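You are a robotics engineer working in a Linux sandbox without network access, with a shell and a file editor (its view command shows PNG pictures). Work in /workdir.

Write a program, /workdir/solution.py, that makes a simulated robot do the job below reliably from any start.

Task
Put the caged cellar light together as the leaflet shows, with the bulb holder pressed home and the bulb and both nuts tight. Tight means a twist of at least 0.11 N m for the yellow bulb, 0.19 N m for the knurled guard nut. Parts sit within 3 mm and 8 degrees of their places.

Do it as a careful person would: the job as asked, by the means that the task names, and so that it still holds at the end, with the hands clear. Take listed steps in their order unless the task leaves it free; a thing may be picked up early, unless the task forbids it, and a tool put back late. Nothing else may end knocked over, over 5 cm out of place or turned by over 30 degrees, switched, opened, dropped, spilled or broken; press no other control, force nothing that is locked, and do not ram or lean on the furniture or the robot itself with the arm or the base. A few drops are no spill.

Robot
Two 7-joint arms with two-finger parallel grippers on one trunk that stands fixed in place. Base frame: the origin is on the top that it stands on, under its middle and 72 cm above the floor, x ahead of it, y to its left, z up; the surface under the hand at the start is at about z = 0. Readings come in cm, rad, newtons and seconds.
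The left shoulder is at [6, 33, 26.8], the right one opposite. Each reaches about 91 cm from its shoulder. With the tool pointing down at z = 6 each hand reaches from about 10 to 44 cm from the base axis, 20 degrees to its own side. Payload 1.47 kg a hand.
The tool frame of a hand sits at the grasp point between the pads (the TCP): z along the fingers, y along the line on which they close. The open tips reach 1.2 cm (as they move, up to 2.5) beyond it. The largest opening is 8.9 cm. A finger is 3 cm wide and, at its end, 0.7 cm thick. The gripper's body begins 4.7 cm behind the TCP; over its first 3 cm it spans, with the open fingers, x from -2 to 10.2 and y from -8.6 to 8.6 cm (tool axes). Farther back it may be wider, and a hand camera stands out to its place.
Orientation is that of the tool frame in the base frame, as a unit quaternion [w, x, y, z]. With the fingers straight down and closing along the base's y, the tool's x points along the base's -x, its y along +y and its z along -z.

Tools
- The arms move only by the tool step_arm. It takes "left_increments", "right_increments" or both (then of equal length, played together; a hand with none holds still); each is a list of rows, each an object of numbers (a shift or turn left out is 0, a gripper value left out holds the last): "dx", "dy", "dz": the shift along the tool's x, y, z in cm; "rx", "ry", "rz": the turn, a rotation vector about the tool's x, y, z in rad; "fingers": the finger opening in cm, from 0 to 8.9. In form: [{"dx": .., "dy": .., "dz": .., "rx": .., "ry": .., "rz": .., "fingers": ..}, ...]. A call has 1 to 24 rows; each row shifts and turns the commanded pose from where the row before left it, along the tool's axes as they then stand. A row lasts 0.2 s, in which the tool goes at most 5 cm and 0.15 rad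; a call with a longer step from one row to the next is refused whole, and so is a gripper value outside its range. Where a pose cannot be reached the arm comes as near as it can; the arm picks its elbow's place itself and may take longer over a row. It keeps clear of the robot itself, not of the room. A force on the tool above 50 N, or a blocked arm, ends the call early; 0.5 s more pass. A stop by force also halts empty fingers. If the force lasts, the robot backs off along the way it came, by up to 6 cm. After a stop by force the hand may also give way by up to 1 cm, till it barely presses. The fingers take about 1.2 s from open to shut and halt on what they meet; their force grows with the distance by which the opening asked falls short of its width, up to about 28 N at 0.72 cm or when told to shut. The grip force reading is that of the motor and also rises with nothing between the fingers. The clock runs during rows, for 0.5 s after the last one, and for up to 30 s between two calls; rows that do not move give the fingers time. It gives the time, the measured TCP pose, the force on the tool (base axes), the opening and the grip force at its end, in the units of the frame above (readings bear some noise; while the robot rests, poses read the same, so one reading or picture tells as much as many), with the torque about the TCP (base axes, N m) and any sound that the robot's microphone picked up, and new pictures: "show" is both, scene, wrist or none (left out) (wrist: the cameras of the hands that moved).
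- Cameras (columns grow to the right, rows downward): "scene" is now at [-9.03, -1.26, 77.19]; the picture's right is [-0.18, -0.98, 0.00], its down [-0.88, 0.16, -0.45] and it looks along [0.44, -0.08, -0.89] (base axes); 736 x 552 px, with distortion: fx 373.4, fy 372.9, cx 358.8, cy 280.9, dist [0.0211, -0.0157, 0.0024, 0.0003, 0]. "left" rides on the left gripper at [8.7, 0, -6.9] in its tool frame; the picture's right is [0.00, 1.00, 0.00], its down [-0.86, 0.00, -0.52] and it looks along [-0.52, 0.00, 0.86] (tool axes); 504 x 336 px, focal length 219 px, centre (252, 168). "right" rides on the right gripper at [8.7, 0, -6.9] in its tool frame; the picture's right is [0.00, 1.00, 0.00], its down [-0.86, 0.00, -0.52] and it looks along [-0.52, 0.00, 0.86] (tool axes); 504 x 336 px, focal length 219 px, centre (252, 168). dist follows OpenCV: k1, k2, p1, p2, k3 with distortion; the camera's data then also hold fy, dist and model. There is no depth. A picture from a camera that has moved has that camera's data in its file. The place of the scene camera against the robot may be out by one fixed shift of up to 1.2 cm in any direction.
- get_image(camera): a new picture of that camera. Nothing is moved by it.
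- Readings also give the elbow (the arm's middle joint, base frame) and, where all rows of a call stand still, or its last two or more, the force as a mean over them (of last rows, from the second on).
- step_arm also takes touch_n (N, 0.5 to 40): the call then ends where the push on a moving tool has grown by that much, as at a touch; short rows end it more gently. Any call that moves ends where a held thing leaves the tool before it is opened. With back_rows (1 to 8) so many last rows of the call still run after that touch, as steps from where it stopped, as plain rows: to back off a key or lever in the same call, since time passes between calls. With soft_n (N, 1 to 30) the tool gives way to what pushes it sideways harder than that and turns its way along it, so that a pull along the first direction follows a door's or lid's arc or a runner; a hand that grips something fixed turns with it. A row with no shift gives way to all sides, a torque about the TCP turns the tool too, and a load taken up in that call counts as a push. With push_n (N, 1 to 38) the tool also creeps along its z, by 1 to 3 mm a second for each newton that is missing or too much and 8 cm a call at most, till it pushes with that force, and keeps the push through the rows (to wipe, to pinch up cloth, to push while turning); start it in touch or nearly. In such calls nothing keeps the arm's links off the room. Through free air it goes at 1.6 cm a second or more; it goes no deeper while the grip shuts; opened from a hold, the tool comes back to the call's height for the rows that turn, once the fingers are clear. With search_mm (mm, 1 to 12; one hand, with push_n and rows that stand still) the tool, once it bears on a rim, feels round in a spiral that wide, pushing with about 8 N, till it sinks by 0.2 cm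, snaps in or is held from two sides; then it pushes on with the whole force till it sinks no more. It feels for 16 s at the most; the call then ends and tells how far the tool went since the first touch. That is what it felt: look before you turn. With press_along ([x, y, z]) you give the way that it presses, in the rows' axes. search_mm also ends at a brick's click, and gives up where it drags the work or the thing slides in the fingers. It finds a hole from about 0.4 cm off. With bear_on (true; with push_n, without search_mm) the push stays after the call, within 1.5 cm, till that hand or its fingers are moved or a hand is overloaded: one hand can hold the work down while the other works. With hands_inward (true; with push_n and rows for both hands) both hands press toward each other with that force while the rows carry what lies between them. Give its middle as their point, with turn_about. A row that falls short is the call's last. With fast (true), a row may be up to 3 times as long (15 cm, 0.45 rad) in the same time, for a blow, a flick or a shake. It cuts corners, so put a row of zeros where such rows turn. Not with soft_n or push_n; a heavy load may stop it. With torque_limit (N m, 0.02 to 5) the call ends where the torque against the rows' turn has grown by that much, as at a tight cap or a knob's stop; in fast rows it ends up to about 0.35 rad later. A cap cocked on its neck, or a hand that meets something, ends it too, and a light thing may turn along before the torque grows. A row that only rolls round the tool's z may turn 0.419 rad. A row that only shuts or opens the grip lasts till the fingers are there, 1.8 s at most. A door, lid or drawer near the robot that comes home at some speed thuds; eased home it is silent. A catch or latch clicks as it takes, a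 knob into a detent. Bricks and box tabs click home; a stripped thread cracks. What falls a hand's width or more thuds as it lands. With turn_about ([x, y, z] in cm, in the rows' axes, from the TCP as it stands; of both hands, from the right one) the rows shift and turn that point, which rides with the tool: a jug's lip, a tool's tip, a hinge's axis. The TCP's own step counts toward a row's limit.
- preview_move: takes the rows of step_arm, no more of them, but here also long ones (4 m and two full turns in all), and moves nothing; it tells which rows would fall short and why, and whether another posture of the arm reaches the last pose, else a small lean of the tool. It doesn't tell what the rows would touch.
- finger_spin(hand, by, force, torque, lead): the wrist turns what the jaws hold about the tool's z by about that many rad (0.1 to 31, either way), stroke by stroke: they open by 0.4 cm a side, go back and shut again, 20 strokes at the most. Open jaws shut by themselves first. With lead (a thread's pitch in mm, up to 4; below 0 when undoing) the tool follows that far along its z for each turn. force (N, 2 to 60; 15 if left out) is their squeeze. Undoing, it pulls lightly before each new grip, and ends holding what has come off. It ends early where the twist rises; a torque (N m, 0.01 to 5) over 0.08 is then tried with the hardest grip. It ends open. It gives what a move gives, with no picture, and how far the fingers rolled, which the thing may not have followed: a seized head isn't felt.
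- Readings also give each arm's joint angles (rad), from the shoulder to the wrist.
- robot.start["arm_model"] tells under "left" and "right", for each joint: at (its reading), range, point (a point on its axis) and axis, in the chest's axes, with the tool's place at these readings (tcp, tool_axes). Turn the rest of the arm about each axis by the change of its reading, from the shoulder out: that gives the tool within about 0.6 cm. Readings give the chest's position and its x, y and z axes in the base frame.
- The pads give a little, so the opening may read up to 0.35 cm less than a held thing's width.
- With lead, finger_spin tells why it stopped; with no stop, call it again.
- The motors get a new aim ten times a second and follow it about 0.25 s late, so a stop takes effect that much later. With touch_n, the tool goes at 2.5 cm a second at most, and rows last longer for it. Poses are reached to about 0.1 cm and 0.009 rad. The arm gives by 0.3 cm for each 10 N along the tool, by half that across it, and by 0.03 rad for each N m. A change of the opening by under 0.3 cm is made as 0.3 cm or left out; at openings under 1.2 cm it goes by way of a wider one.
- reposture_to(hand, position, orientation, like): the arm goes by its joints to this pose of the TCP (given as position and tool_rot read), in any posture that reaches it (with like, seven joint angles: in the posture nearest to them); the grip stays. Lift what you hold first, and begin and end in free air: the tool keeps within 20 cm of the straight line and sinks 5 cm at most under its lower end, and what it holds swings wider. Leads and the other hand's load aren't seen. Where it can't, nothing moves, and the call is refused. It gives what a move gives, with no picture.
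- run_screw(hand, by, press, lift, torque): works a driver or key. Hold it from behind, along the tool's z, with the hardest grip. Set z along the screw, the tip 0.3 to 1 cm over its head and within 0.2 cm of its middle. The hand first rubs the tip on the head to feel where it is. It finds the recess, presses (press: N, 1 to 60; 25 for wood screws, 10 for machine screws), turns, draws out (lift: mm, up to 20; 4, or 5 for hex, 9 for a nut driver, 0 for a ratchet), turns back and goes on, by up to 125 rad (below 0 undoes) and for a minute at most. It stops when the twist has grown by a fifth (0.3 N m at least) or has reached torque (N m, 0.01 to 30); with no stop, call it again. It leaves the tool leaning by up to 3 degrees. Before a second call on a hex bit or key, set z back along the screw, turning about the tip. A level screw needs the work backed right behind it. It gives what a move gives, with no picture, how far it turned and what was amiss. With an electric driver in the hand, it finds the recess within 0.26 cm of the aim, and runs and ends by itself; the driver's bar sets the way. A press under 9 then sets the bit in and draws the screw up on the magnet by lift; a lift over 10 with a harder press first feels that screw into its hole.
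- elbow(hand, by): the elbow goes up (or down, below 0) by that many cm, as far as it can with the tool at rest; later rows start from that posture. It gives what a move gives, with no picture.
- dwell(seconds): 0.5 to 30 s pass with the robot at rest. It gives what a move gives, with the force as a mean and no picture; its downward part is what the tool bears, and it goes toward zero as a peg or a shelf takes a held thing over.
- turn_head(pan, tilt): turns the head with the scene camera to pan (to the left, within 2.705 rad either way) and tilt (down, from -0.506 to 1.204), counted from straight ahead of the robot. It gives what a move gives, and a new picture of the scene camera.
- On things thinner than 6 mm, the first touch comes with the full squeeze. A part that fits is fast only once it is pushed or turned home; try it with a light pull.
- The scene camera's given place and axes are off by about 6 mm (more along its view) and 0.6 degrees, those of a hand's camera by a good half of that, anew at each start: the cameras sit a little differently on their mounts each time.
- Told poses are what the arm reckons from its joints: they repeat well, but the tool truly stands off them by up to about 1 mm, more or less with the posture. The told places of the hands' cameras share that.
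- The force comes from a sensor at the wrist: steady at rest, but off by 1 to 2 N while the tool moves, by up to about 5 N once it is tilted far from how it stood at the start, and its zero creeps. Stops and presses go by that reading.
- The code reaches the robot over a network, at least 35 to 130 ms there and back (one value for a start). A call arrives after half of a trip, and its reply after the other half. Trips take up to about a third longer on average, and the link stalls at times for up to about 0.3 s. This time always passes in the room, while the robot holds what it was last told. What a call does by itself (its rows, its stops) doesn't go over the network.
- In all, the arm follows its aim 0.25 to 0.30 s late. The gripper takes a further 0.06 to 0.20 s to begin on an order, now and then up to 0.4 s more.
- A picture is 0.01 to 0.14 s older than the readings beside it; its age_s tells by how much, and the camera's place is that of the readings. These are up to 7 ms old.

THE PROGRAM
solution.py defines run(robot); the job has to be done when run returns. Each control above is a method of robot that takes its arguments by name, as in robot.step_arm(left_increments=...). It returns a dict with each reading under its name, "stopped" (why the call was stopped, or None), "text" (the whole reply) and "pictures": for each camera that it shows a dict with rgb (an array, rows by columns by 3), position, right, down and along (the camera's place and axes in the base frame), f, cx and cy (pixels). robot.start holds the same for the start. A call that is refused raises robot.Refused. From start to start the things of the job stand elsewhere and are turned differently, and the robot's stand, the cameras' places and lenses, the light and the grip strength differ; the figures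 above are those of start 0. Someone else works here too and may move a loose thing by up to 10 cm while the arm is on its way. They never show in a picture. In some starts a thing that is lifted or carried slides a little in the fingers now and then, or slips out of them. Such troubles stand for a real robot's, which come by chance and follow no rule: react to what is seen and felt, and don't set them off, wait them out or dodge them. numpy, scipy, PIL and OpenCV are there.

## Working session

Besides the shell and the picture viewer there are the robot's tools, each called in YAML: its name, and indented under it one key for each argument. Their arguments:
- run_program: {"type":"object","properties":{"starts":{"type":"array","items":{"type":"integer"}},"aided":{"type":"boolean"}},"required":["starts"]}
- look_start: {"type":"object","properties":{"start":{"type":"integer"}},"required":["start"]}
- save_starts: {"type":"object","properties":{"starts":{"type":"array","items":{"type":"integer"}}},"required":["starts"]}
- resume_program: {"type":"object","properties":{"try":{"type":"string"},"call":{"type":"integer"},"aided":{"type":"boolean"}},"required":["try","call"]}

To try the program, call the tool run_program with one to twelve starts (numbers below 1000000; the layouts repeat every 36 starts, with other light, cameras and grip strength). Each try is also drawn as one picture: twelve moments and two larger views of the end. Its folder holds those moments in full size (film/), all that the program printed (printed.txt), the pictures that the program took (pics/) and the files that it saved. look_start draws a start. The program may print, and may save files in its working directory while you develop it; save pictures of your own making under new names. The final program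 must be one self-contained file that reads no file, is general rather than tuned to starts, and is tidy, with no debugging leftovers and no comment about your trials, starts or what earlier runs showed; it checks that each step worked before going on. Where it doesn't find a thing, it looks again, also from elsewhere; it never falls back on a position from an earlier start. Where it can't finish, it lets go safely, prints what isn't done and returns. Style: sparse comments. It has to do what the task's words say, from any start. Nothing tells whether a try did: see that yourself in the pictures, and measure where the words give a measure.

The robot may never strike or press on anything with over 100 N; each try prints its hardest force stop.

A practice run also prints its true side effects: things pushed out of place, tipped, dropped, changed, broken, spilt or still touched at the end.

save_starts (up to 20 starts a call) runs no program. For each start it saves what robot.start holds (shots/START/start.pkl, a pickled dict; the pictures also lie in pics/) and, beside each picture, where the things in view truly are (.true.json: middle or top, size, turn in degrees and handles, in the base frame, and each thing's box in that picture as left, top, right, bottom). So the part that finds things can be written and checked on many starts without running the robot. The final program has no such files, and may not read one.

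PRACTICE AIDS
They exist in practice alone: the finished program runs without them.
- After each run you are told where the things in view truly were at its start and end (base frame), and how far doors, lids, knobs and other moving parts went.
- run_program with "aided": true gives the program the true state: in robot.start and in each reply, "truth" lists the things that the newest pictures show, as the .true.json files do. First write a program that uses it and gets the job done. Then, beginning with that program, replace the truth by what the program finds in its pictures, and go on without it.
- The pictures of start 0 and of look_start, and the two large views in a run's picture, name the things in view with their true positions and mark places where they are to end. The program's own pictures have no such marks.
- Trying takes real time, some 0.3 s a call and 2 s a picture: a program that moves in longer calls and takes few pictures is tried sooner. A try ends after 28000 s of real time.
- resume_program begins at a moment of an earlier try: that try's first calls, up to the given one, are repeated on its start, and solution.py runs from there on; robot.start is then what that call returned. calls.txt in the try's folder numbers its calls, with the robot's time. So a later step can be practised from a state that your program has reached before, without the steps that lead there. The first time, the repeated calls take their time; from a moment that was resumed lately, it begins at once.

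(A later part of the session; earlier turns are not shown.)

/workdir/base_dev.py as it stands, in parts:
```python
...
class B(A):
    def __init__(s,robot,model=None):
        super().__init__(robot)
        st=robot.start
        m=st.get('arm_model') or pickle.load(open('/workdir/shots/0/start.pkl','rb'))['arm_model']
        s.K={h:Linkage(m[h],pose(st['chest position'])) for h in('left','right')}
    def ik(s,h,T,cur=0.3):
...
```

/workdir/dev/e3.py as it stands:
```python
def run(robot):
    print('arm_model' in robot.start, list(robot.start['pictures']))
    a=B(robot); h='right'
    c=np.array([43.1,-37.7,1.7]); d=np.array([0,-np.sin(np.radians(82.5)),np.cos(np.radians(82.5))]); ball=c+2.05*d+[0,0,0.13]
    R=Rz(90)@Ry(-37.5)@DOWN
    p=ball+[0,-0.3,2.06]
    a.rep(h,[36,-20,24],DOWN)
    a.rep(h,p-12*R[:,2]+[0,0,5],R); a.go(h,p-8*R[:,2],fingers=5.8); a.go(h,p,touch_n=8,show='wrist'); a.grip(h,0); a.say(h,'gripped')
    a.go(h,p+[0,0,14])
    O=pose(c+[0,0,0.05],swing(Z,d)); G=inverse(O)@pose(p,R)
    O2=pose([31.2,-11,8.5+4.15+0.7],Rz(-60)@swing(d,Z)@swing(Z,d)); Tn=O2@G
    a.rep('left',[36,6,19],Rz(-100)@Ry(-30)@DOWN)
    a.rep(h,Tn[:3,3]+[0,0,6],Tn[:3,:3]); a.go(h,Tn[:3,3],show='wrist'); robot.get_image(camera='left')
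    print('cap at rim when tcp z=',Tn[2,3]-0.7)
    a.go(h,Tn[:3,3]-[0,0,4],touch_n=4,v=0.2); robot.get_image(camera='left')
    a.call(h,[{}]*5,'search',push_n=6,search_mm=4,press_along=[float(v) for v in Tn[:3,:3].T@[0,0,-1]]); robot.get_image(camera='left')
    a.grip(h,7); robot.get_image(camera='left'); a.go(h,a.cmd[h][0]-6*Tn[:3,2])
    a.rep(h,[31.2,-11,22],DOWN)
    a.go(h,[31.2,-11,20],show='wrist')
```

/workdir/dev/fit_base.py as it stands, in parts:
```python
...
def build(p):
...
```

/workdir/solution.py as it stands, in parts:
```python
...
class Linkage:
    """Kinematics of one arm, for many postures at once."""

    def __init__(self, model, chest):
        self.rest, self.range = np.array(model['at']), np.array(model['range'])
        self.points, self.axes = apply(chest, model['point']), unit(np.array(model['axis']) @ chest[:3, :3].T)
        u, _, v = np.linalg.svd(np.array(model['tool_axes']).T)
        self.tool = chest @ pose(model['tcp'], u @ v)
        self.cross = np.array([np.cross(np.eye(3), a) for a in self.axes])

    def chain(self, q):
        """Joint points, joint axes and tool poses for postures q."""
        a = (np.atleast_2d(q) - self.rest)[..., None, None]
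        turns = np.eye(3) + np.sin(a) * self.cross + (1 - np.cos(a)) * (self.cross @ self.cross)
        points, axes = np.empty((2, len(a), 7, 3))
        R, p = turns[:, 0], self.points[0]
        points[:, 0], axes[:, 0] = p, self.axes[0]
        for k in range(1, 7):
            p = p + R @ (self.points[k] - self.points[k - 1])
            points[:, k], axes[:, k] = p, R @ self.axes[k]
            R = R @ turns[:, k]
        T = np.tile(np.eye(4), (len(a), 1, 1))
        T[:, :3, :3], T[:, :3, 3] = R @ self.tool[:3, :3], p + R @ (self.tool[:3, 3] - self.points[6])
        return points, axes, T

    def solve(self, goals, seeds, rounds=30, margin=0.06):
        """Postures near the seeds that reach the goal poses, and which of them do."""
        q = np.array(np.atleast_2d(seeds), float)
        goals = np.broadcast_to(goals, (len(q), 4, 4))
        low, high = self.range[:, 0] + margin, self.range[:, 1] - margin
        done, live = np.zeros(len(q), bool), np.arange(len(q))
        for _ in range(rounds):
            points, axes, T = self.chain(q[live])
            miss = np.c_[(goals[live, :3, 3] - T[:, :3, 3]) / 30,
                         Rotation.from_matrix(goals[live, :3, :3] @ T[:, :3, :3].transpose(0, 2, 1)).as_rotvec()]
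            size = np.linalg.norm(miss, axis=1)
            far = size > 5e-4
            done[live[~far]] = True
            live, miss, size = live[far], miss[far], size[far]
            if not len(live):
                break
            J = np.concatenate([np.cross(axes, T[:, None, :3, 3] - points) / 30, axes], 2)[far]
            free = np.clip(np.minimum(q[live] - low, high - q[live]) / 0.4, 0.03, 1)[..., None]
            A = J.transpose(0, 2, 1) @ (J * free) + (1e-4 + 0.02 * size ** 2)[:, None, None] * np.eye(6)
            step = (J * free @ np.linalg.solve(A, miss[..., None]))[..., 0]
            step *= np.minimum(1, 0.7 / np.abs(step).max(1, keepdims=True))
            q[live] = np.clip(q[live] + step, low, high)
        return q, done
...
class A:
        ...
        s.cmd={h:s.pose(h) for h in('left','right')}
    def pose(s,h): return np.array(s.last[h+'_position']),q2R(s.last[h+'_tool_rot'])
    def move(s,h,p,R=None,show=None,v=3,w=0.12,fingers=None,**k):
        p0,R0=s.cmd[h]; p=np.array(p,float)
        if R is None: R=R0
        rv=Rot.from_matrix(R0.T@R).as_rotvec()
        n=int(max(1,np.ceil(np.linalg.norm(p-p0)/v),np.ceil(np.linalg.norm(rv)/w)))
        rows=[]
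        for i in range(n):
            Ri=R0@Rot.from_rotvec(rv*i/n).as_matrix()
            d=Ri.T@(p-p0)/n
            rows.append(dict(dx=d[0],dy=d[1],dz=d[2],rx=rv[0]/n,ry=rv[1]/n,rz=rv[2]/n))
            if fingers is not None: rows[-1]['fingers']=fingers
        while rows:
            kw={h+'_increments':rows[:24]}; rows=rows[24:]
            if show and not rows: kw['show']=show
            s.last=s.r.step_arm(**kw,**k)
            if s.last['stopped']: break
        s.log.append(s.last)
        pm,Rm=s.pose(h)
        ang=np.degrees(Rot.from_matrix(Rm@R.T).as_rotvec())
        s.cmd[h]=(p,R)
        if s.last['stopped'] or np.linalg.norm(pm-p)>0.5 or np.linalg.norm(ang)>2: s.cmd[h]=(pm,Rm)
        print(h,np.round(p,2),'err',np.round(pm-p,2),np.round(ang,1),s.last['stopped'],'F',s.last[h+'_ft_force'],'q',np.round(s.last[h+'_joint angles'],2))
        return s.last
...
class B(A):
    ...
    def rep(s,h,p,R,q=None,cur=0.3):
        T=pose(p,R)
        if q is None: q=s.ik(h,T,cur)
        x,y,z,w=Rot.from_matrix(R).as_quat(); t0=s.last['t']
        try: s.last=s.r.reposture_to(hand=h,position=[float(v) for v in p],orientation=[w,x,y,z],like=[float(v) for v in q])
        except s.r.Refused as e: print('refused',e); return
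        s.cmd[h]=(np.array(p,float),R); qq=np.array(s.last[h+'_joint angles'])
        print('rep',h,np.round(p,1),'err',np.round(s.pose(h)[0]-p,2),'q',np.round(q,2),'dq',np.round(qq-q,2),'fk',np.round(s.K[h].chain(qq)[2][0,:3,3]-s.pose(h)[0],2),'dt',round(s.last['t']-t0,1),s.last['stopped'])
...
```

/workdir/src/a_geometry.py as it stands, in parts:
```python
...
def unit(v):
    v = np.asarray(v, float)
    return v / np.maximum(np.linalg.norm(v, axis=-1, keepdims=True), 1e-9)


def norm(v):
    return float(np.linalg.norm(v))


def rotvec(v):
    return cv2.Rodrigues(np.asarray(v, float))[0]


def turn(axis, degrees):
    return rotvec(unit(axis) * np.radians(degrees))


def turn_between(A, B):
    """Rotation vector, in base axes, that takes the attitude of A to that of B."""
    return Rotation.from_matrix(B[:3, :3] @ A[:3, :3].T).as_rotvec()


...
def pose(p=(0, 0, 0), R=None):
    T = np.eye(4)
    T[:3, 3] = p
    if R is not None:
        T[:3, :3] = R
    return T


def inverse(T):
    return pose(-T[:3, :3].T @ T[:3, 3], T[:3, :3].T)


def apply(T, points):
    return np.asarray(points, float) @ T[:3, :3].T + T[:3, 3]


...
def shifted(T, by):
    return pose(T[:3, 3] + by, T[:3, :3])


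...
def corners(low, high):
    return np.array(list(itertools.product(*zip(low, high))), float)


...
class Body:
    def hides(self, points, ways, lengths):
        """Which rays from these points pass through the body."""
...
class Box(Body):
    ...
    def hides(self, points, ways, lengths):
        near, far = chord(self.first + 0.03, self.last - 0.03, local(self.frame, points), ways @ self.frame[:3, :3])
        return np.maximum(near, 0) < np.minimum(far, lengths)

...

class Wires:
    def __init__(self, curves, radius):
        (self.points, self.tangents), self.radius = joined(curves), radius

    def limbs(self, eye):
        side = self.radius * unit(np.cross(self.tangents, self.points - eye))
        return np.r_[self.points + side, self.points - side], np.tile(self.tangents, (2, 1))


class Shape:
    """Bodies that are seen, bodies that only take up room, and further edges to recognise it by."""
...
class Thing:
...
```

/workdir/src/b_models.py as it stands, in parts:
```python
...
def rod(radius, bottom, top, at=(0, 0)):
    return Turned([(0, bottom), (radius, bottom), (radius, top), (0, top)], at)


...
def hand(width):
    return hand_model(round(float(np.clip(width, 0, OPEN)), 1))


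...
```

```bash
cd /workdir; cat > src/c_kinematics.py <<'E'
from b_models import *  # build: drop


class Linkage:
    """Kinematics of one arm, for many postures at once."""
    RADII = np.array([6.3, 6.3, 6.5, 7.5, 6.0, 5.5, 5.5, 5.5, 6.8, 4.8, 4.8, 5.3])

    def __init__(self, model, chest):
        self.rest, self.range = np.array(model['at']), np.array(model['range'])
        self.points, self.axes = apply(chest, model['point']), unit(np.array(model['axis']) @ chest[:3, :3].T)
        u, _, v = np.linalg.svd(np.array(model['tool_axes']).T)
        self.tool = chest @ pose(model['tcp'], u @ v)
        self.cross = np.array([np.cross(np.eye(3), a) for a in self.axes])
        self.shoulder = self.points[1]
        self.column = Thing(Shape([rod(6.5, 0, self.shoulder[2] + 6)]), pose(self.shoulder * (1, 1, 0)))
        rng = np.random.default_rng(0)
        stock = rng.uniform((0, -1.3, -1.1, 0.3, -2.7, -1.3, 0), (0, 1.3, 1.1, 3.0, 2.7, 2.7, 0), (30000, 7))
        T = self.chain(stock)[2]
        self.stock = stock[(T[:, 2, 2] < 0.3) & (T[:, 2, 3] > -3) & (T[:, 2, 3] < 50)]
        self.stock_bearings, self.stock_keys = self.keys(self.chain(self.stock)[2])

    def chain(self, q):
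        """Joint points, joint axes and tool poses for postures q."""
        a = (np.atleast_2d(q) - self.rest)[..., None, None]
        turns = np.eye(3) + np.sin(a) * self.cross + (1 - np.cos(a)) * (self.cross @ self.cross)
        points, axes = np.empty((2, len(a), 7, 3))
        R, p = turns[:, 0], self.points[0]
        points[:, 0], axes[:, 0] = p, self.axes[0]
        for k in range(1, 7):
            p = p + R @ (self.points[k] - self.points[k - 1])
            points[:, k], axes[:, k] = p, R @ self.axes[k]
            R = R @ turns[:, k]
        T = np.tile(np.eye(4), (len(a), 1, 1))
        T[:, :3, :3], T[:, :3, 3] = R @ self.tool[:3, :3], p + R @ (self.tool[:3, 3] - self.points[6])
        return points, axes, T

    def balls(self, q):
        """Centres of the spheres that cover the links, and the tool poses."""
        points, axes, T = self.chain(q)
        shoulder, top, elbow, wrist = points[:, 1], points[:, 2], points[:, 3], points[:, 5]
        forearm = axes[:, 4] * np.sum(axes[:, 4] * (wrist - elbow), 1, keepdims=True)
        return np.stack([*(shoulder + s * (top - shoulder) for s in (0.3, 0.6, 0.85)), elbow,
                         *(wrist - s * forearm for s in (0.8, 0.6, 0.4, 0.2, 0)),
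                         *(T[:, :3, 3] - back * T[:, :3, 2] for back in (26, 21.5, 17.5))], 1), T

    def keys(self, T):
        """The bearing of each pose from the shoulder, and what is left of the pose without it and the roll."""
        p, z = T[:, :3, 3] - 20 * T[:, :3, 2] - self.shoulder, T[:, :3, 2]
        bearing = np.arctan2(p[:, 1], p[:, 0])
        c, s = np.cos(bearing), np.sin(bearing)
        return bearing, np.c_[np.hypot(p[:, 0], p[:, 1]) / 20, p[:, 2] / 20,
                              c * z[:, 0] + s * z[:, 1], c * z[:, 1] - s * z[:, 0], z[:, 2]]

    def seeds(self, goals, count):
        """For each goal, postures that nearly reach it."""
        bearings, keys = self.keys(goals)
        gaps = (self.stock_keys ** 2).sum(1) - 2 * keys @ self.stock_keys.T
        nearest = np.argpartition(gaps, count, 1)[:, :count]
        q = self.stock[nearest]
        q[..., 0] = wrapped((bearings[:, None] - self.stock_bearings[nearest]) * self.axes[0, 2])
        q, goals = q.reshape(-1, 7), np.repeat(goals, count, 0)
        _, axes, T = self.chain(q)
        now, wanted = T[:, :3, 0], goals[:, :3, 0]
        q[:, 6] = np.arctan2(np.sum(np.cross(now, wanted) * axes[:, 6], 1), np.sum(now * wanted, 1))
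        return np.clip(q, *self.range.T).reshape(-1, count, 7)

    def solve(self, goals, seeds, rounds=20, margin=0.08):
        """Postures near the seeds that reach the goal poses, and which of them do."""
        q = np.array(np.atleast_2d(seeds), float)
        goals = np.broadcast_to(goals, (len(q), 4, 4))
        low, high = self.range[:, 0] + margin, self.range[:, 1] - margin
        done, live = np.zeros(len(q), bool), np.arange(len(q))
        while len(live) and rounds:
            rounds -= 1
            points, axes, T = self.chain(q[live])
            miss = np.c_[(goals[live, :3, 3] - T[:, :3, 3]) / 30,
                         Rotation.from_matrix(goals[live, :3, :3] @ T[:, :3, :3].transpose(0, 2, 1)).as_rotvec()]
            size = np.linalg.norm(miss, axis=1)
            far = size > 5e-4
            done[live[~far]] = True
            live, miss, size = live[far], miss[far], size[far]
            J = np.concatenate([np.cross(axes, T[:, None, :3, 3] - points) / 30, axes], 2)[far]
            free = np.clip(np.minimum(q[live] - low, high - q[live]) / 0.4, 0.03, 1)[..., None]
            A = J.transpose(0, 2, 1) @ (J * free) + (1e-4 + 0.02 * size ** 2)[:, None, None] * np.eye(6)
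            step = (J * free @ np.linalg.solve(A, miss[..., None]))[..., 0]
            step *= 0.7 / np.abs(step).max(1, keepdims=True, initial=0.7)
            q[live] = np.clip(q[live] + step, low, high)
        return q, done

    def strain(self, q):
        """How awkward the postures are: joints near their ends, the elbow low or swung out."""
        spare = np.minimum(q - self.range[:, 0], self.range[:, 1] - q)
        return 5 * (np.maximum(0.55 - spare, 0) ** 2).sum(-1) + 0.25 * q[:, 1] ** 2 + 0.15 * q[:, 2] ** 2
E
python3 - <<'E'
s=open('/workdir/src/a_geometry.py').read()
s=s.replace('''def rotvec(v):''','''def wrapped(a, period=2 * np.pi):
    return (a + period / 2) % period - period / 2


def rotvec(v):''')
s=s.replace('''class Wires:''','''class Balls(Body):
    def __init__(self, centres, radii):
        self.centres, self.radii = centres, radii
        self.low, self.high = (centres - radii[:, None]).min(0), (centres + radii[:, None]).max(0)

    def distance(self, points):
        squares = (points ** 2).sum(-1)[..., None] - 2 * points @ self.centres.T + (self.centres ** 2).sum(-1)
        return (np.sqrt(np.maximum(squares, 0)) - self.radii).min(-1)


class Wires:''')
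open('/workdir/src/a_geometry.py','w').write(s)
E
cat > /tmp/t.py <<'E'
import sys,pickle,time; sys.path.insert(0,'src')
from c_kinematics import *
np.set_printoptions(precision=2,suppress=True,linewidth=150)
st=pickle.load(open('shots/0/start.pkl','rb'))
for h in('left','right'):
    t=time.time(); K=Linkage(st['arm_model'][h],pose(st['chest position'])); print(len(K.stock),time.time()-t)
    rng=np.random.default_rng(1)
    G=np.array([pose(rng.uniform((12,-45,2),(48,15,25)),turn(Z,rng.uniform(0,360))@turn(Y,rng.uniform(-70,70))@np.diag([-1.,1,-1])) for _ in range(300)])
    for n in(4,8,30):
        t=time.time(); S=K.seeds(G,n); q,ok=K.solve(np.repeat(G,n,0),S.reshape(-1,7)); c=np.where(ok,K.strain(q),99).reshape(-1,n).min(1)
        print(h,n,ok.mean(),(c<99).mean(),np.median(c),time.time()-t)
E
python3 /tmp/t.py
```

```text
10926 0.4974496364593506
left 4 0.7566666666666667 0.7766666666666666 0.1823667990872404 0.3293783664703369
left 8 0.7516666666666667 0.7766666666666666 0.16246320420861055 0.15451717376708984
left 30 0.7465555555555555 0.7766666666666666 0.1408818359398611 0.6191251277923584
10927 0.15028023719787598
right 4 0.9491666666666667 0.9733333333333334 0.148720583419763 0.09217357635498047
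right 8 0.9483333333333334 0.9766666666666667 0.10010689080586474 0.10684347152709961
right 30 0.9408888888888889 0.9833333333333333 0.08632020727760814 0.34583520889282227
```

```bash
cd /workdir; cat > src/e_arm.py <<'E'
from d_vision import *  # build: drop

DOWN = np.diag([-1.0, 1.0, -1.0])
CAMERA = pose((8.7, 0, -6.9), np.array([[0, 1, 0], [-0.856, 0, -0.517], [-0.517, 0, 0.856]]).T)


class Trouble(Exception):
    """A step did not go as planned."""


def spare_room(points, needs, obstacles, enough=2.0):
    """For each set of points, the least distance to an obstacle beyond what the points need."""
    spare = np.full(points.shape[:-1], enough)
    within = enough + np.max(needs)
    low, high = points.min((0, 1)) - within, points.max((0, 1)) + within
    for thing in obstacles:
        box = apply(thing.T, corners(thing.shape.low, thing.shape.high))
        if (box.min(0) < high).all() and (box.max(0) > low).all():
            spare = np.minimum(spare, thing.distance(points, within) - needs)
    return spare.min(-1)


def carried(tools, points):
    return points @ tools[:, :3, :3].transpose(0, 2, 1) + tools[:, None, :3, 3]


def hand_room(tools, width, obstacles, load=None):
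    """Spare room of the hand, and of the points that it carries, at each tool pose."""
    _, points, needs = hand(width)
    if load is not None:
        points, needs = np.r_[points, load], np.r_[needs, np.zeros(len(load))]
    spare = spare_room(carried(tools, points[::7]), needs[::7], obstacles)
    free = spare > -0.5
    if free.any():
        spare[free] = spare_room(carried(tools[free], points), needs, obstacles)
    return spare


class Arm:
    """One arm: where it is, where it may go, and the calls that take it there."""

    def __init__(self, rig, side):
        self.rig, self.side = rig, side
        start = rig.robot.start
        self.linkage = Linkage(start['arm_model'][side], pose(start['chest position'], np.transpose(start['chest axes'])))
        self.mount = Mount()
        self.held, self.grip = None, None
        out = np.sign(self.linkage.shoulder[1])
        self.parking = pose(self.linkage.shoulder * (1, 1, 0) + (22, 17 * out, 38), turn(Z, 40 * out) @ DOWN)

    def read(self, name):
        return np.array(self.rig.state[f'{self.side}_{name}'])

    @property
    def other(self):
        return next(arm for arm in self.rig.arms if arm is not self)

    @property
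    def pose(self):
        return pose(self.read('position'), Rotation.from_quat(np.roll(self.read('tool_rot'), -1)).as_matrix())

    @property
    def joints(self):
        return self.read('joint angles')

    @property
    def width(self):
        return float(self.read('width'))

    @property
    def load(self):
        return apply(self.grip, self.held.shape.skin) if self.held else None

    def body(self, q=None):
        """The hand and the links as obstacles, now or in posture q."""
        balls, tools = self.linkage.balls(self.joints if q is None else q)
        shape = hand(self.width)[0]
        return [Thing(shape, self.pose if q is None else tools[0]),
                Thing(Shape([Balls(balls[0], Linkage.RADII)]), np.eye(4))]

    def obstacles(self, alone=False):
        """What this arm has to keep clear of; `alone` takes the other arm as parked."""
        things = [t for t in self.rig.things if t.T is not None and t is not self.held]
        return things + [self.other.linkage.column] + ([] if alone else self.other.body())

    def links_room(self, q, obstacles):
        balls, tools = self.linkage.balls(q)
        outer = np.concatenate([balls[:, 6:], carried(tools, np.array([(9.3, 0, -8.3), (0, 5, -4), (0, -5, -4), Z]))], 1)
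        radii = np.r_[Linkage.RADII[6:], 3.2, 4, 4, 4]
        gaps = np.linalg.norm(outer[:, 3:, None] - balls[:, None, :7], axis=-1) - radii[3:, None] - Linkage.RADII[:7]
        return np.minimum.reduce([spare_room(balls, Linkage.RADII, obstacles, 4.0), gaps.min((1, 2)),
                                  spare_room(outer, radii, [self.linkage.column], 4.0)])

    def postures(self, paths, obstacles, seeds=4):
        """The best first posture for each path of tool poses, and its cost."""
        count = len(paths)
        starts = np.concatenate([self.linkage.seeds(paths[:, 0], seeds), np.tile(self.joints, (count, 1, 1))], 1)
        paths = np.repeat(paths, seeds + 1, 0)
        q, cost = starts.reshape(-1, 7), np.zeros(len(paths))
        live, first = np.arange(len(paths)), np.zeros((len(paths), 7))
        for k in range(paths.shape[1]):
            reached, fine = self.linkage.solve(paths[live, k], q)
            if k:
                fine &= np.abs(reached - q).max(1) < 1.3
            else:
                first = reached
            room = self.links_room(reached, obstacles)
            fine &= room > 0.3
            cost[live] = np.maximum(cost[live], self.linkage.strain(reached) + 0.15 * (4 - room))
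            cost[live[~fine]] = np.inf
            live, q = live[fine], reached[fine]
            if not len(live):
                break
        cost = (cost + 0.04 * np.abs(first - self.joints).sum(1)).reshape(count, -1)
        return first.reshape(count, -1, 7)[np.arange(count), cost.argmin(1)], cost.min(1)

    def passable(self, a, b, obstacles):
        q = np.linspace(a, b, int(np.abs(b - a).max() / 0.05) + 2)
        room = self.links_room(q, obstacles)
        if room.min() < min(0.5, room[0], room[-1]) - 0.2:
            return False
        tools = self.linkage.chain(q)[2]
        room = hand_room(tools, self.width, obstacles, self.load)
        gone = np.r_[0, np.cumsum(np.linalg.norm(np.diff(tools[:, :3, 3], axis=0), axis=1))]
        needed = np.minimum(np.minimum(room[0] + 0.15 * gone, room[-1] + 0.15 * (gone[-1] - gone)), 1.9) - 0.2
        return bool((room >= needed).all())

    def route(self, goal):
        """Postures by which the joints get to the goal without meeting anything."""
        start, obstacles = self.joints, self.obstacles()

        def raised(q, by):
            return self.linkage.solve(shifted(self.linkage.chain(q)[2][0], by * Z), q)[0][0]

        def options():
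            yield []
            for by in (7, 14, 22, 32):
                up, down = raised(start, by), raised(goal, by)
                yield from ([up], [down], [raised((start + goal) / 2, by)], [up, down])
            rng = np.random.default_rng(0)
            for k in range(120):
                via = raised((start + goal) / 2 + rng.normal(0, 0.15 + k / 150, 7), 10)
                yield [raised(start, 4 * (k % 4)), via, raised(goal, 4 * (k // 4 % 4))]

        for vias in options():
            stops = [start, *vias, goal]
            if vias:
                tools = self.linkage.chain(vias)[2]
                if hand_room(tools, self.width, obstacles, self.load).min() < 0:
                    continue
            if all(self.passable(a, b, obstacles) for a, b in zip(stops, stops[1:])):
                return stops[1:]
        raise Trouble(f'the {self.side} arm finds no free way')

    def call(self, control, **arguments):
        try:
            reply = getattr(self.rig.robot, control)(**arguments)
        except self.rig.robot.Refused as refusal:
            raise Trouble(f'{control} was refused: {refusal}')
        self.rig.state = reply
        if self.held:
            self.held.T = self.pose @ self.grip
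        return reply

    def swing_to(self, q, depth=0):
        tools = self.linkage.chain(np.linspace(self.joints, q, 13))[2]
        points = tools[:, :3, 3]
        bulge = np.linalg.norm(points - np.linspace(points[0], points[-1], 13), axis=1).max()
        if depth < 3 and (bulge > 14 or points[:, 2].min() < min(points[0, 2], points[-1, 2]) - 3):
            self.swing_to((self.joints + q) / 2, depth + 1)
            return self.swing_to(q, depth + 1)
        quaternion = np.roll(Rotation.from_matrix(tools[-1, :3, :3]).as_quat(), 1)
        reply = self.call('reposture_to', hand=self.side, position=points[-1].tolist(),
                          orientation=quaternion.tolist(), like=q.tolist())
        if reply['stopped']:
            raise Trouble(f'the {self.side} arm was stopped: {reply["stopped"]}')

    def travel(self, q):
        for stop in self.route(q):
            if np.abs(stop - self.joints).max() > 0.01:
                self.swing_to(stop)

    def park(self):
        if norm(self.pose[:3, 3] - self.parking[:3, 3]) > 3:
            self.travel(self.postures(self.parking[None, None], self.obstacles(True), 12)[0][0])

    def step(self, rows, **options):
        return self.call('step_arm', **{f'{self.side}_increments': rows}, **options)

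    def move(self, goal, stride=2.0, **options):
        """Goes straight to the goal; tells why it was stopped, if it was."""
        start = self.pose
        shift, spin = goal[:3, 3] - start[:3, 3], turn_between(start, goal) @ start[:3, :3]
        count = int(max(norm(shift) / stride, norm(spin) / 0.1)) + 1
        rows = [dict(zip(('dx', 'dy', 'dz', 'rx', 'ry', 'rz'),
                         (np.r_[shift @ start[:3, :3] @ rotvec(spin * k / count), spin] / count).tolist()))
                for k in range(count)]
        for k in range(0, count, 24):
            stopped = self.step(rows[k:k + 24], **options)['stopped']
            if stopped:
                return stopped

    def fingers(self, width):
        self.step([{'fingers': float(np.clip(width, 0, OPEN))}])
        return self.width

    def picture(self):
        shot = self.rig.robot.get_image(camera=self.side)['pictures'][self.side]
        return View(shot, self.mount, [self.body()[0], *self.other.body()])

    def viewpoint(self, points, distance, elevation, bearing=None, keep_off=()):
        """The posture with the best free view of the points, near the wished place, and its cost."""
        target, obstacles = np.mean(points, 0), self.obstacles() + list(keep_off)
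        wishes = np.array(list(itertools.product((0, 4, 9), (0, -12, 12, -24, 24), range(0, 360, 20), (0, 90, 180, 270))))
        wishes = wishes[np.abs(wishes[:, 1] + elevation - 52) < 38]
        cost = 0.08 * wishes[:, 0] + 0.03 * np.abs(wishes[:, 1]) + 0.1 * (wishes[:, 3] > 0)
        if bearing is None:
            cost += 0.002 * np.abs(wrapped(wishes[:, 2] - heading(self.linkage.shoulder - target), 360))
        else:
            cost += 0.012 * np.abs(wrapped(wishes[:, 2] - bearing, 360))
        best = None, np.inf
        for batch in np.array_split(np.argsort(cost), len(cost) // 60):
            if cost[batch[0]] > best[1] - 0.5:
                break
            farther, higher, around, roll = wishes[batch].T
            cameras = np.tile(np.eye(4), (len(batch), 1, 1))
            cameras[:, :3, :3] = Rotation.from_euler('ZYZX', np.c_[around, -90 - elevation - higher, roll - 90,
                                                                   np.full(len(batch), -8)], True).as_matrix()
            cameras[:, :3, 3] = target + (distance + farther)[:, None] * Rotation.from_euler(
                'ZY', np.c_[around, -elevation - higher], True).apply(X)
            tools = cameras @ inverse(CAMERA)
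            free = hand_room(tools, self.width, obstacles) > 1.9
            if not free.any():
                continue
            q, effort = self.postures(tools[free, None], obstacles)
            hidden = [np.mean(np.any([t.hides(points, eye) for t in obstacles if t.shape.opaque], 0)) if fine else 1
                      for eye, fine in zip(cameras[free, :3, 3], np.isfinite(effort))]
            total = cost[batch][free] + effort + 4 * np.array(hidden)
            if total.min() < best[1]:
                best = q[total.argmin()], total.min()
        return best
E
python3 - <<'E'
s=open('/workdir/src/a_geometry.py').read()
s=s.replace('''def rotvec(v):''','''def heading(v):
    return float(np.degrees(np.arctan2(v[1], v[0])))


def rotvec(v):''')
open('/workdir/src/a_geometry.py','w').write(s)
E
cat > src/d_vision.py <<'E'
from c_kinematics import *  # build: drop


class Mount:
    """How a camera really sits on its hand, against what is told."""

    def __init__(self):
        self.offset = np.zeros(6)


class View:
    def __init__(self, shot, mount, blockers):
        self.rgb, self.mount, self.blockers = np.asarray(shot['rgb']), mount, blockers
        u, _, v = np.linalg.svd(np.array([shot['right'], shot['down'], shot['along']]).T)
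        self.told = pose(shot['position'], u @ v)
E
cat > dev/build.py <<'E'
"""build.py [dev files...]: concatenates src into solution.py; dev files are appended."""
import sys,glob,re
parts=sorted(glob.glob('/workdir/src/[a-z]_*.py'))+sys.argv[1:]
out=[]
for p in parts:
    t=''.join(l for l in open(p) if '# build: drop' not in l).strip('\n')
    out.append(t)
open('/workdir/solution.py','w').write('\n\n\n'.join(out)+'\n')
E
cat > /tmp/t.py <<'E'
import sys; sys.path.insert(0,'src')
from e_arm import *
np.set_printoptions(precision=2,suppress=True,linewidth=150)
for roll in (0,90,180):
    R=Rotation.from_euler('ZYZX',[180,-90-50,roll-90,-8],True).as_matrix(); d=Rotation.from_euler('ZY',[180,-50],True).apply(X)
    print(roll,'target in cam',-d@R,'tool'); print((pose(d*20,R)@inverse(CAMERA))[:3])
E
python3 /tmp/t.py
```

```text
Traceback (most recent call last):
  File "/tmp/t.py", line 5, in <module>
    R=Rotation.from_euler('ZYZX',[180,-90-50,roll-90,-8],True).as_matrix(); d=Rotation.from_euler('ZY',[180,-50],True).apply(X)
      ~~~~~~~~~~~~~~~~~~~^^^^^^^^^^^^^^^^^^^^^^^^^^^^^^^^^^^^^
  File "scipy/spatial/transform/_rotation.pyx", line 1413, in scipy.spatial.transform._rotation.Rotation.from_euler
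ValueError: Expected axis specification to be a non-empty string of upto 3 characters, got ZYZX
```

```bash
cd /workdir; python3 - <<'E'
s=open('/workdir/src/e_arm.py').read()
a=s.index("            cameras = np.tile(np.eye(4), (len(batch), 1, 1))"); b=s.index("            tools = cameras @ inverse(CAMERA)")
s=s[:a]+'''            facing = Rotation.from_euler('ZYZ', np.c_[around, -90 - elevation - higher, roll - 90], True).as_matrix()
            cameras = poses(target - (distance + farther)[:, None] * facing[..., 2], facing @ turn(X, -8))
'''+s[b:]
open('/workdir/src/e_arm.py','w').write(s)
s=open('/workdir/src/a_geometry.py').read()
s=s.replace('''def inverse(T):''','''def poses(points, rotations):
    T = np.tile(np.eye(4), (len(points), 1, 1))
    T[:, :3, 3], T[:, :3, :3] = points, rotations
    return T


def inverse(T):''')
open('/workdir/src/a_geometry.py','w').write(s)
s=open('/workdir/src/c_kinematics.py').read()
s=s.replace('''        T = np.tile(np.eye(4), (len(a), 1, 1))
        T[:, :3, :3], T[:, :3, 3] = R @ self.tool[:3, :3], p + R @ (self.tool[:3, 3] - self.points[6])
        return points, axes, T
''','''        return points, axes, poses(p + R @ (self.tool[:3, 3] - self.points[6]), R @ self.tool[:3, :3])
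''')
open('/workdir/src/c_kinematics.py','w').write(s)
E
cat > dev/survey0.py <<'E'
import pickle,time
class Rig:
    def __init__(self, robot):
        self.robot, self.state = robot, robot.start
        self.things = [Thing(TABLE, np.eye(4)), Thing(MAST, np.eye(4))]
        self.arms = [Arm(self, 'left'), Arm(self, 'right')]
def run(robot):
    t0=time.process_time()
    rig=Rig(robot); L,R=rig.arms; log=[]
    tr={t['name']:t for t in robot.start['truth']} if isinstance(robot.start['truth'],list) else None
    b=np.array(tr['light parts board']['centre'])*(1,1,0)
    lf=tr['cellar light leaflet']
    rig.things+=[Thing(BOARD,pose(b)),Thing(BASE,pose(b)),Thing(SURROUNDINGS,pose(b)),Thing(LEAFLET,pose(np.array(lf['centre'])*(1,1,0),turn(Z,lf['yaw']+90)))]
    rig.things.append(Thing(Shape(hull=[Box((-25,-40,0),(25,40,14.5))]),pose(b)))
    def shoot(arm):
        r=robot.get_image(camera=arm.side); log.append((arm.side,r['pictures'][arm.side],{k:v for k,v in rig.state.items() if k not in('pictures','arm_model')},r.get('truth')))
    for arm,views in ((L,[((4,18,0),33,65,150),((-12,12,0),33,65,30),((0,0,3),27,50,150),((0,0,3),27,60,60)]),(R,[((5,-20,0),33,65,210),((-10,-20,0),33,65,-20),((0,0,3),27,50,215),((0,0,3),27,60,-50)])):
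        arm.other.park()
        for tg,d,e,az in views:
            p=b+tg
            q,c=arm.viewpoint(p+np.array([(0,0,0.2),(3,0,.2),(-3,0,.2),(0,3,.2),(0,-3,.2)])+(0,0,3.7 if tg[2] else 1.3),d,e,az)
            arm.travel(q); print(arm.side,tg,round(c,2),np.round(arm.pose[:3,3]-b),np.round(arm.joints-q,2).max(),rig.state['t'],round(time.process_time()-t0,1)); shoot(arm)
    pickle.dump(log,open('log.pkl','wb'))
E
python3 dev/build.py dev/survey0.py
```

```text
(no output)
```

run_program:
  starts: [0]
  aided: true

```text
start 0: the program ran to its end; ended at 32 s after 20 calls; force stops 0; side effects: none; picture: runs/011_start0/film.png
truly, at the start (base frame, cm): copper collar middle [42.5, -24.0, 1.6], turned 64.0 degrees; globe gasket middle [26.2, 8.8, 2.3], turned -90.0 degrees; glass globe middle [12.1, -1.1, 3.1], turned 92.0 degrees; wire guard middle [41.1, 7.7, 7.7], turned -144.0 degrees; porcelain bulb holder middle [36.2, -31.0, 4.2], turned -90.0 degrees; yellow bulb middle [45.3, -32.8, 1.7], turned 125.0 degrees; knurled guard nut middle [21.8, -36.7, 2.0], turned -56.0 degrees; knurled guard nut middle [19.9, -22.3, 1.2], turned 94.0 degrees; light base middle [31.8, -16.0, 3.9], turned -90.0 degrees; light parts board middle [31.2, -16.0, 1.6], turned -90.0 degrees; cellar light leaflet middle [63.3, -15.0, 13.3], turned -91.0 degrees
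truly, at the end (base frame, cm): copper collar middle [42.5, -24.0, 1.6], turned 64.0 degrees; globe gasket middle [26.2, 8.8, 2.3], turned -90.0 degrees; glass globe middle [12.1, -1.1, 3.1], turned 92.0 degrees; wire guard middle [41.1, 7.7, 7.7], turned -144.0 degrees; porcelain bulb holder middle [36.2, -31.0, 4.2], turned -90.0 degrees; yellow bulb middle [45.3, -32.8, 1.7], turned 125.0 degrees; knurled guard nut middle [21.8, -36.7, 2.0], turned -56.0 degrees; knurled guard nut middle [19.9, -22.3, 1.2], turned 94.0 degrees; light base middle [31.8, -16.0, 3.9], turned -90.0 degrees; light parts board middle [31.2, -16.0, 1.6], turned -90.0 degrees; cellar light leaflet middle [63.3, -15.0, 13.3], turned -91.0 degrees; projector base middle [29.3, 56.7, 5.9], turned -90.0 degrees; fan cap middle [25.5, 36.4, 1.6], turned -90.0 degrees; fan wheel middle [31.5, 35.3, 2.2], turned -90.0 degrees; slide carrier middle [37.0, 34.3, 3.3], turned 0.0 degrees; knurled hood nut middle [26.5, 30.6, 1.8], turned -90.0 degrees
left (4, 18, 0) 0.3 [-1. 20. 25.] 0.03 4.1 0.9
left (-12, 12, 0) 0.34 [-1. 21. 20.] 0.05 6.2 1.0
left (0, 0, 3) 0.61 [-5.  4. 23.] 0.01 9.2 1.1
left (0, 0, 3) 0.26 [ 2.  4. 24.] 0.02 15.4 1.3
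right (5, -20, 0) 3.44 [  9. -17.  25.] -0.0 26.1 2.7
right (-10, -20, 0) 0.16 [  1. -18.  23.] -0.0 27.9 2.8
right (0, 0, 3) 0.91 [-3. -2. 25.] 0.01 29.7 2.9
right (0, 0, 3) 0.32 [ 2. -3. 24.] 0.01 32.2 3.0
```

```bash
cd /workdir; ls runs | tail -1; ls runs/$(ls runs | tail -1) runs/$(ls runs | tail -1)/pics
```

```text
011_start0
runs/011_start0:
calls.txt
film
film.png
log.pkl
pics
printed.txt
solution.py

runs/011_start0/pics:
000_left.json
000_left.png
000_right.json
000_right.png
000_scene.json
000_scene.png
003_left.json
003_left.png
006_left.json
006_left.png
009_left.json
009_left.png
012_left.json
012_left.png
017_right.json
017_right.png
020_right.json
020_right.png
022_right.json
022_right.png
024_right.json
024_right.png
```

```bash
cd /workdir; python3 mont.py /tmp/m.png 3 1.2 1 $(ls runs/011_start0/pics/0[0-9][0-9]_{left,right}.png | grep -v 000_) runs/011_start0/pics/000_left.png; cat mont.py | head -20
```

```text
import sys,cv2,numpy as np
def mont(files,out,cols=2,scale=1.0,rot=False):
    ims=[]
    for f in files:
        im=cv2.imread(f) if isinstance(f,str) else f
        if rot: im=im[::-1,::-1].copy()
        if scale!=1: im=cv2.resize(im,None,fx=scale,fy=scale,interpolation=cv2.INTER_CUBIC if scale>1 else cv2.INTER_AREA)
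        if isinstance(f,str): cv2.putText(im,'/'.join(f.split('/')[-3:]).replace('pics/','').replace('.png',''),(3,12),0,0.4,(0,255,0),1)
        ims.append(im)
    h=max(i.shape[0] for i in ims); w=max(i.shape[1] for i in ims)
    rows=(len(ims)+cols-1)//cols
    M=np.zeros((rows*h,cols*w,3),np.uint8)
    for k,i in enumerate(ims): M[k//cols*h:k//cols*h+i.shape[0],k%cols*w:k%cols*w+i.shape[1]]=i
    cv2.imwrite(out,M)
if __name__=='__main__':
    out,cols,scale,rot=sys.argv[1],int(sys.argv[2]),float(sys.argv[3]),int(sys.argv[4])
    mont(sys.argv[5:],out,cols,scale,rot)
```

View /tmp/m.png

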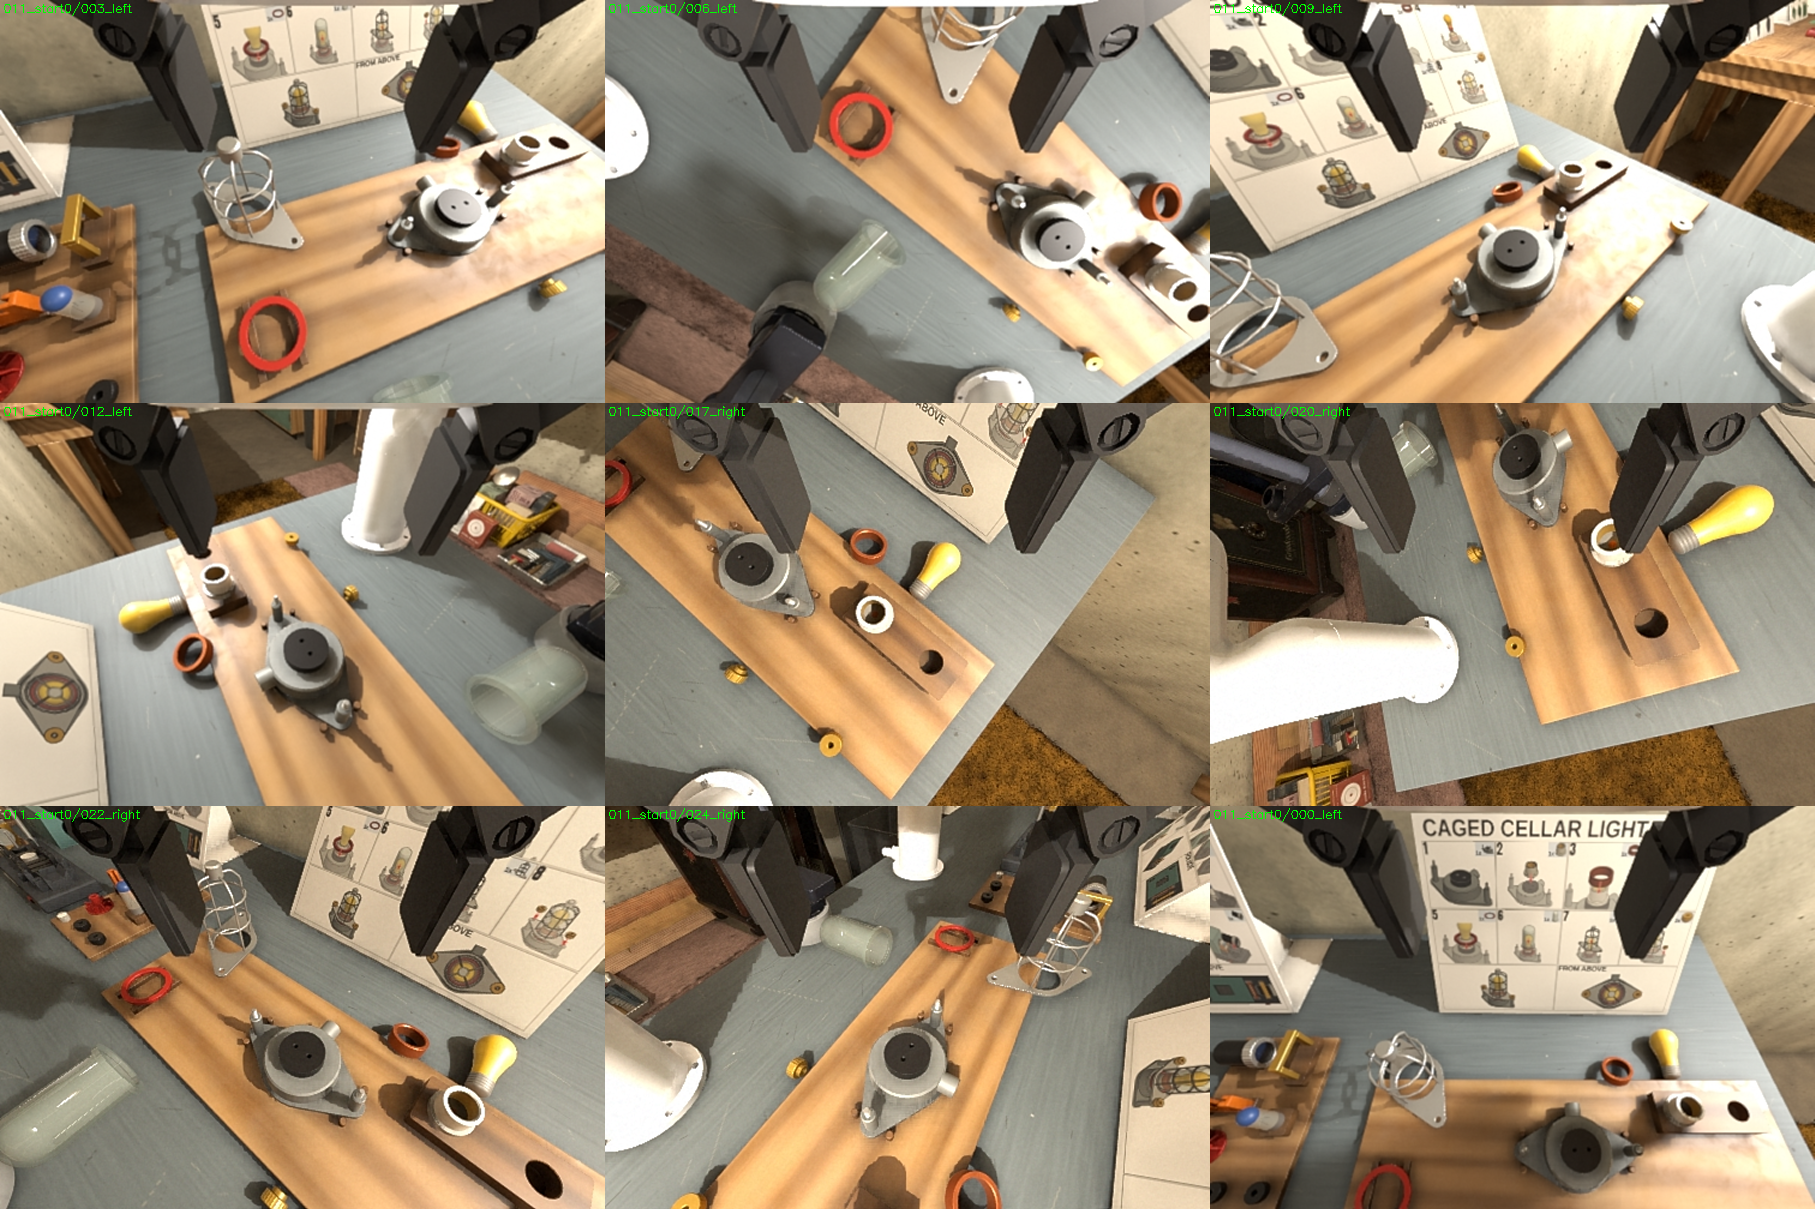

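```bash
cd /workdir
sed -i 's/Thing(LEAFLET,pose(np.array(lf\[.centre.\])\*(1,1,0),turn(Z,lf\[.yaw.\]+90)))/*[Thing(LEAFLET,pose(b+(20,y,0))) for y in (-15,12)]/' dev/survey0.py; grep -n LEAFLET dev/survey0.py; python3 dev/build.py dev/survey0.py
```

```text
13:    rig.things+=[Thing(BOARD,pose(b)),Thing(BASE,pose(b)),Thing(SURROUNDINGS,pose(b)),*[Thing(LEAFLET,pose(b+(20,y,0))) for y in (-15,12)]]
```

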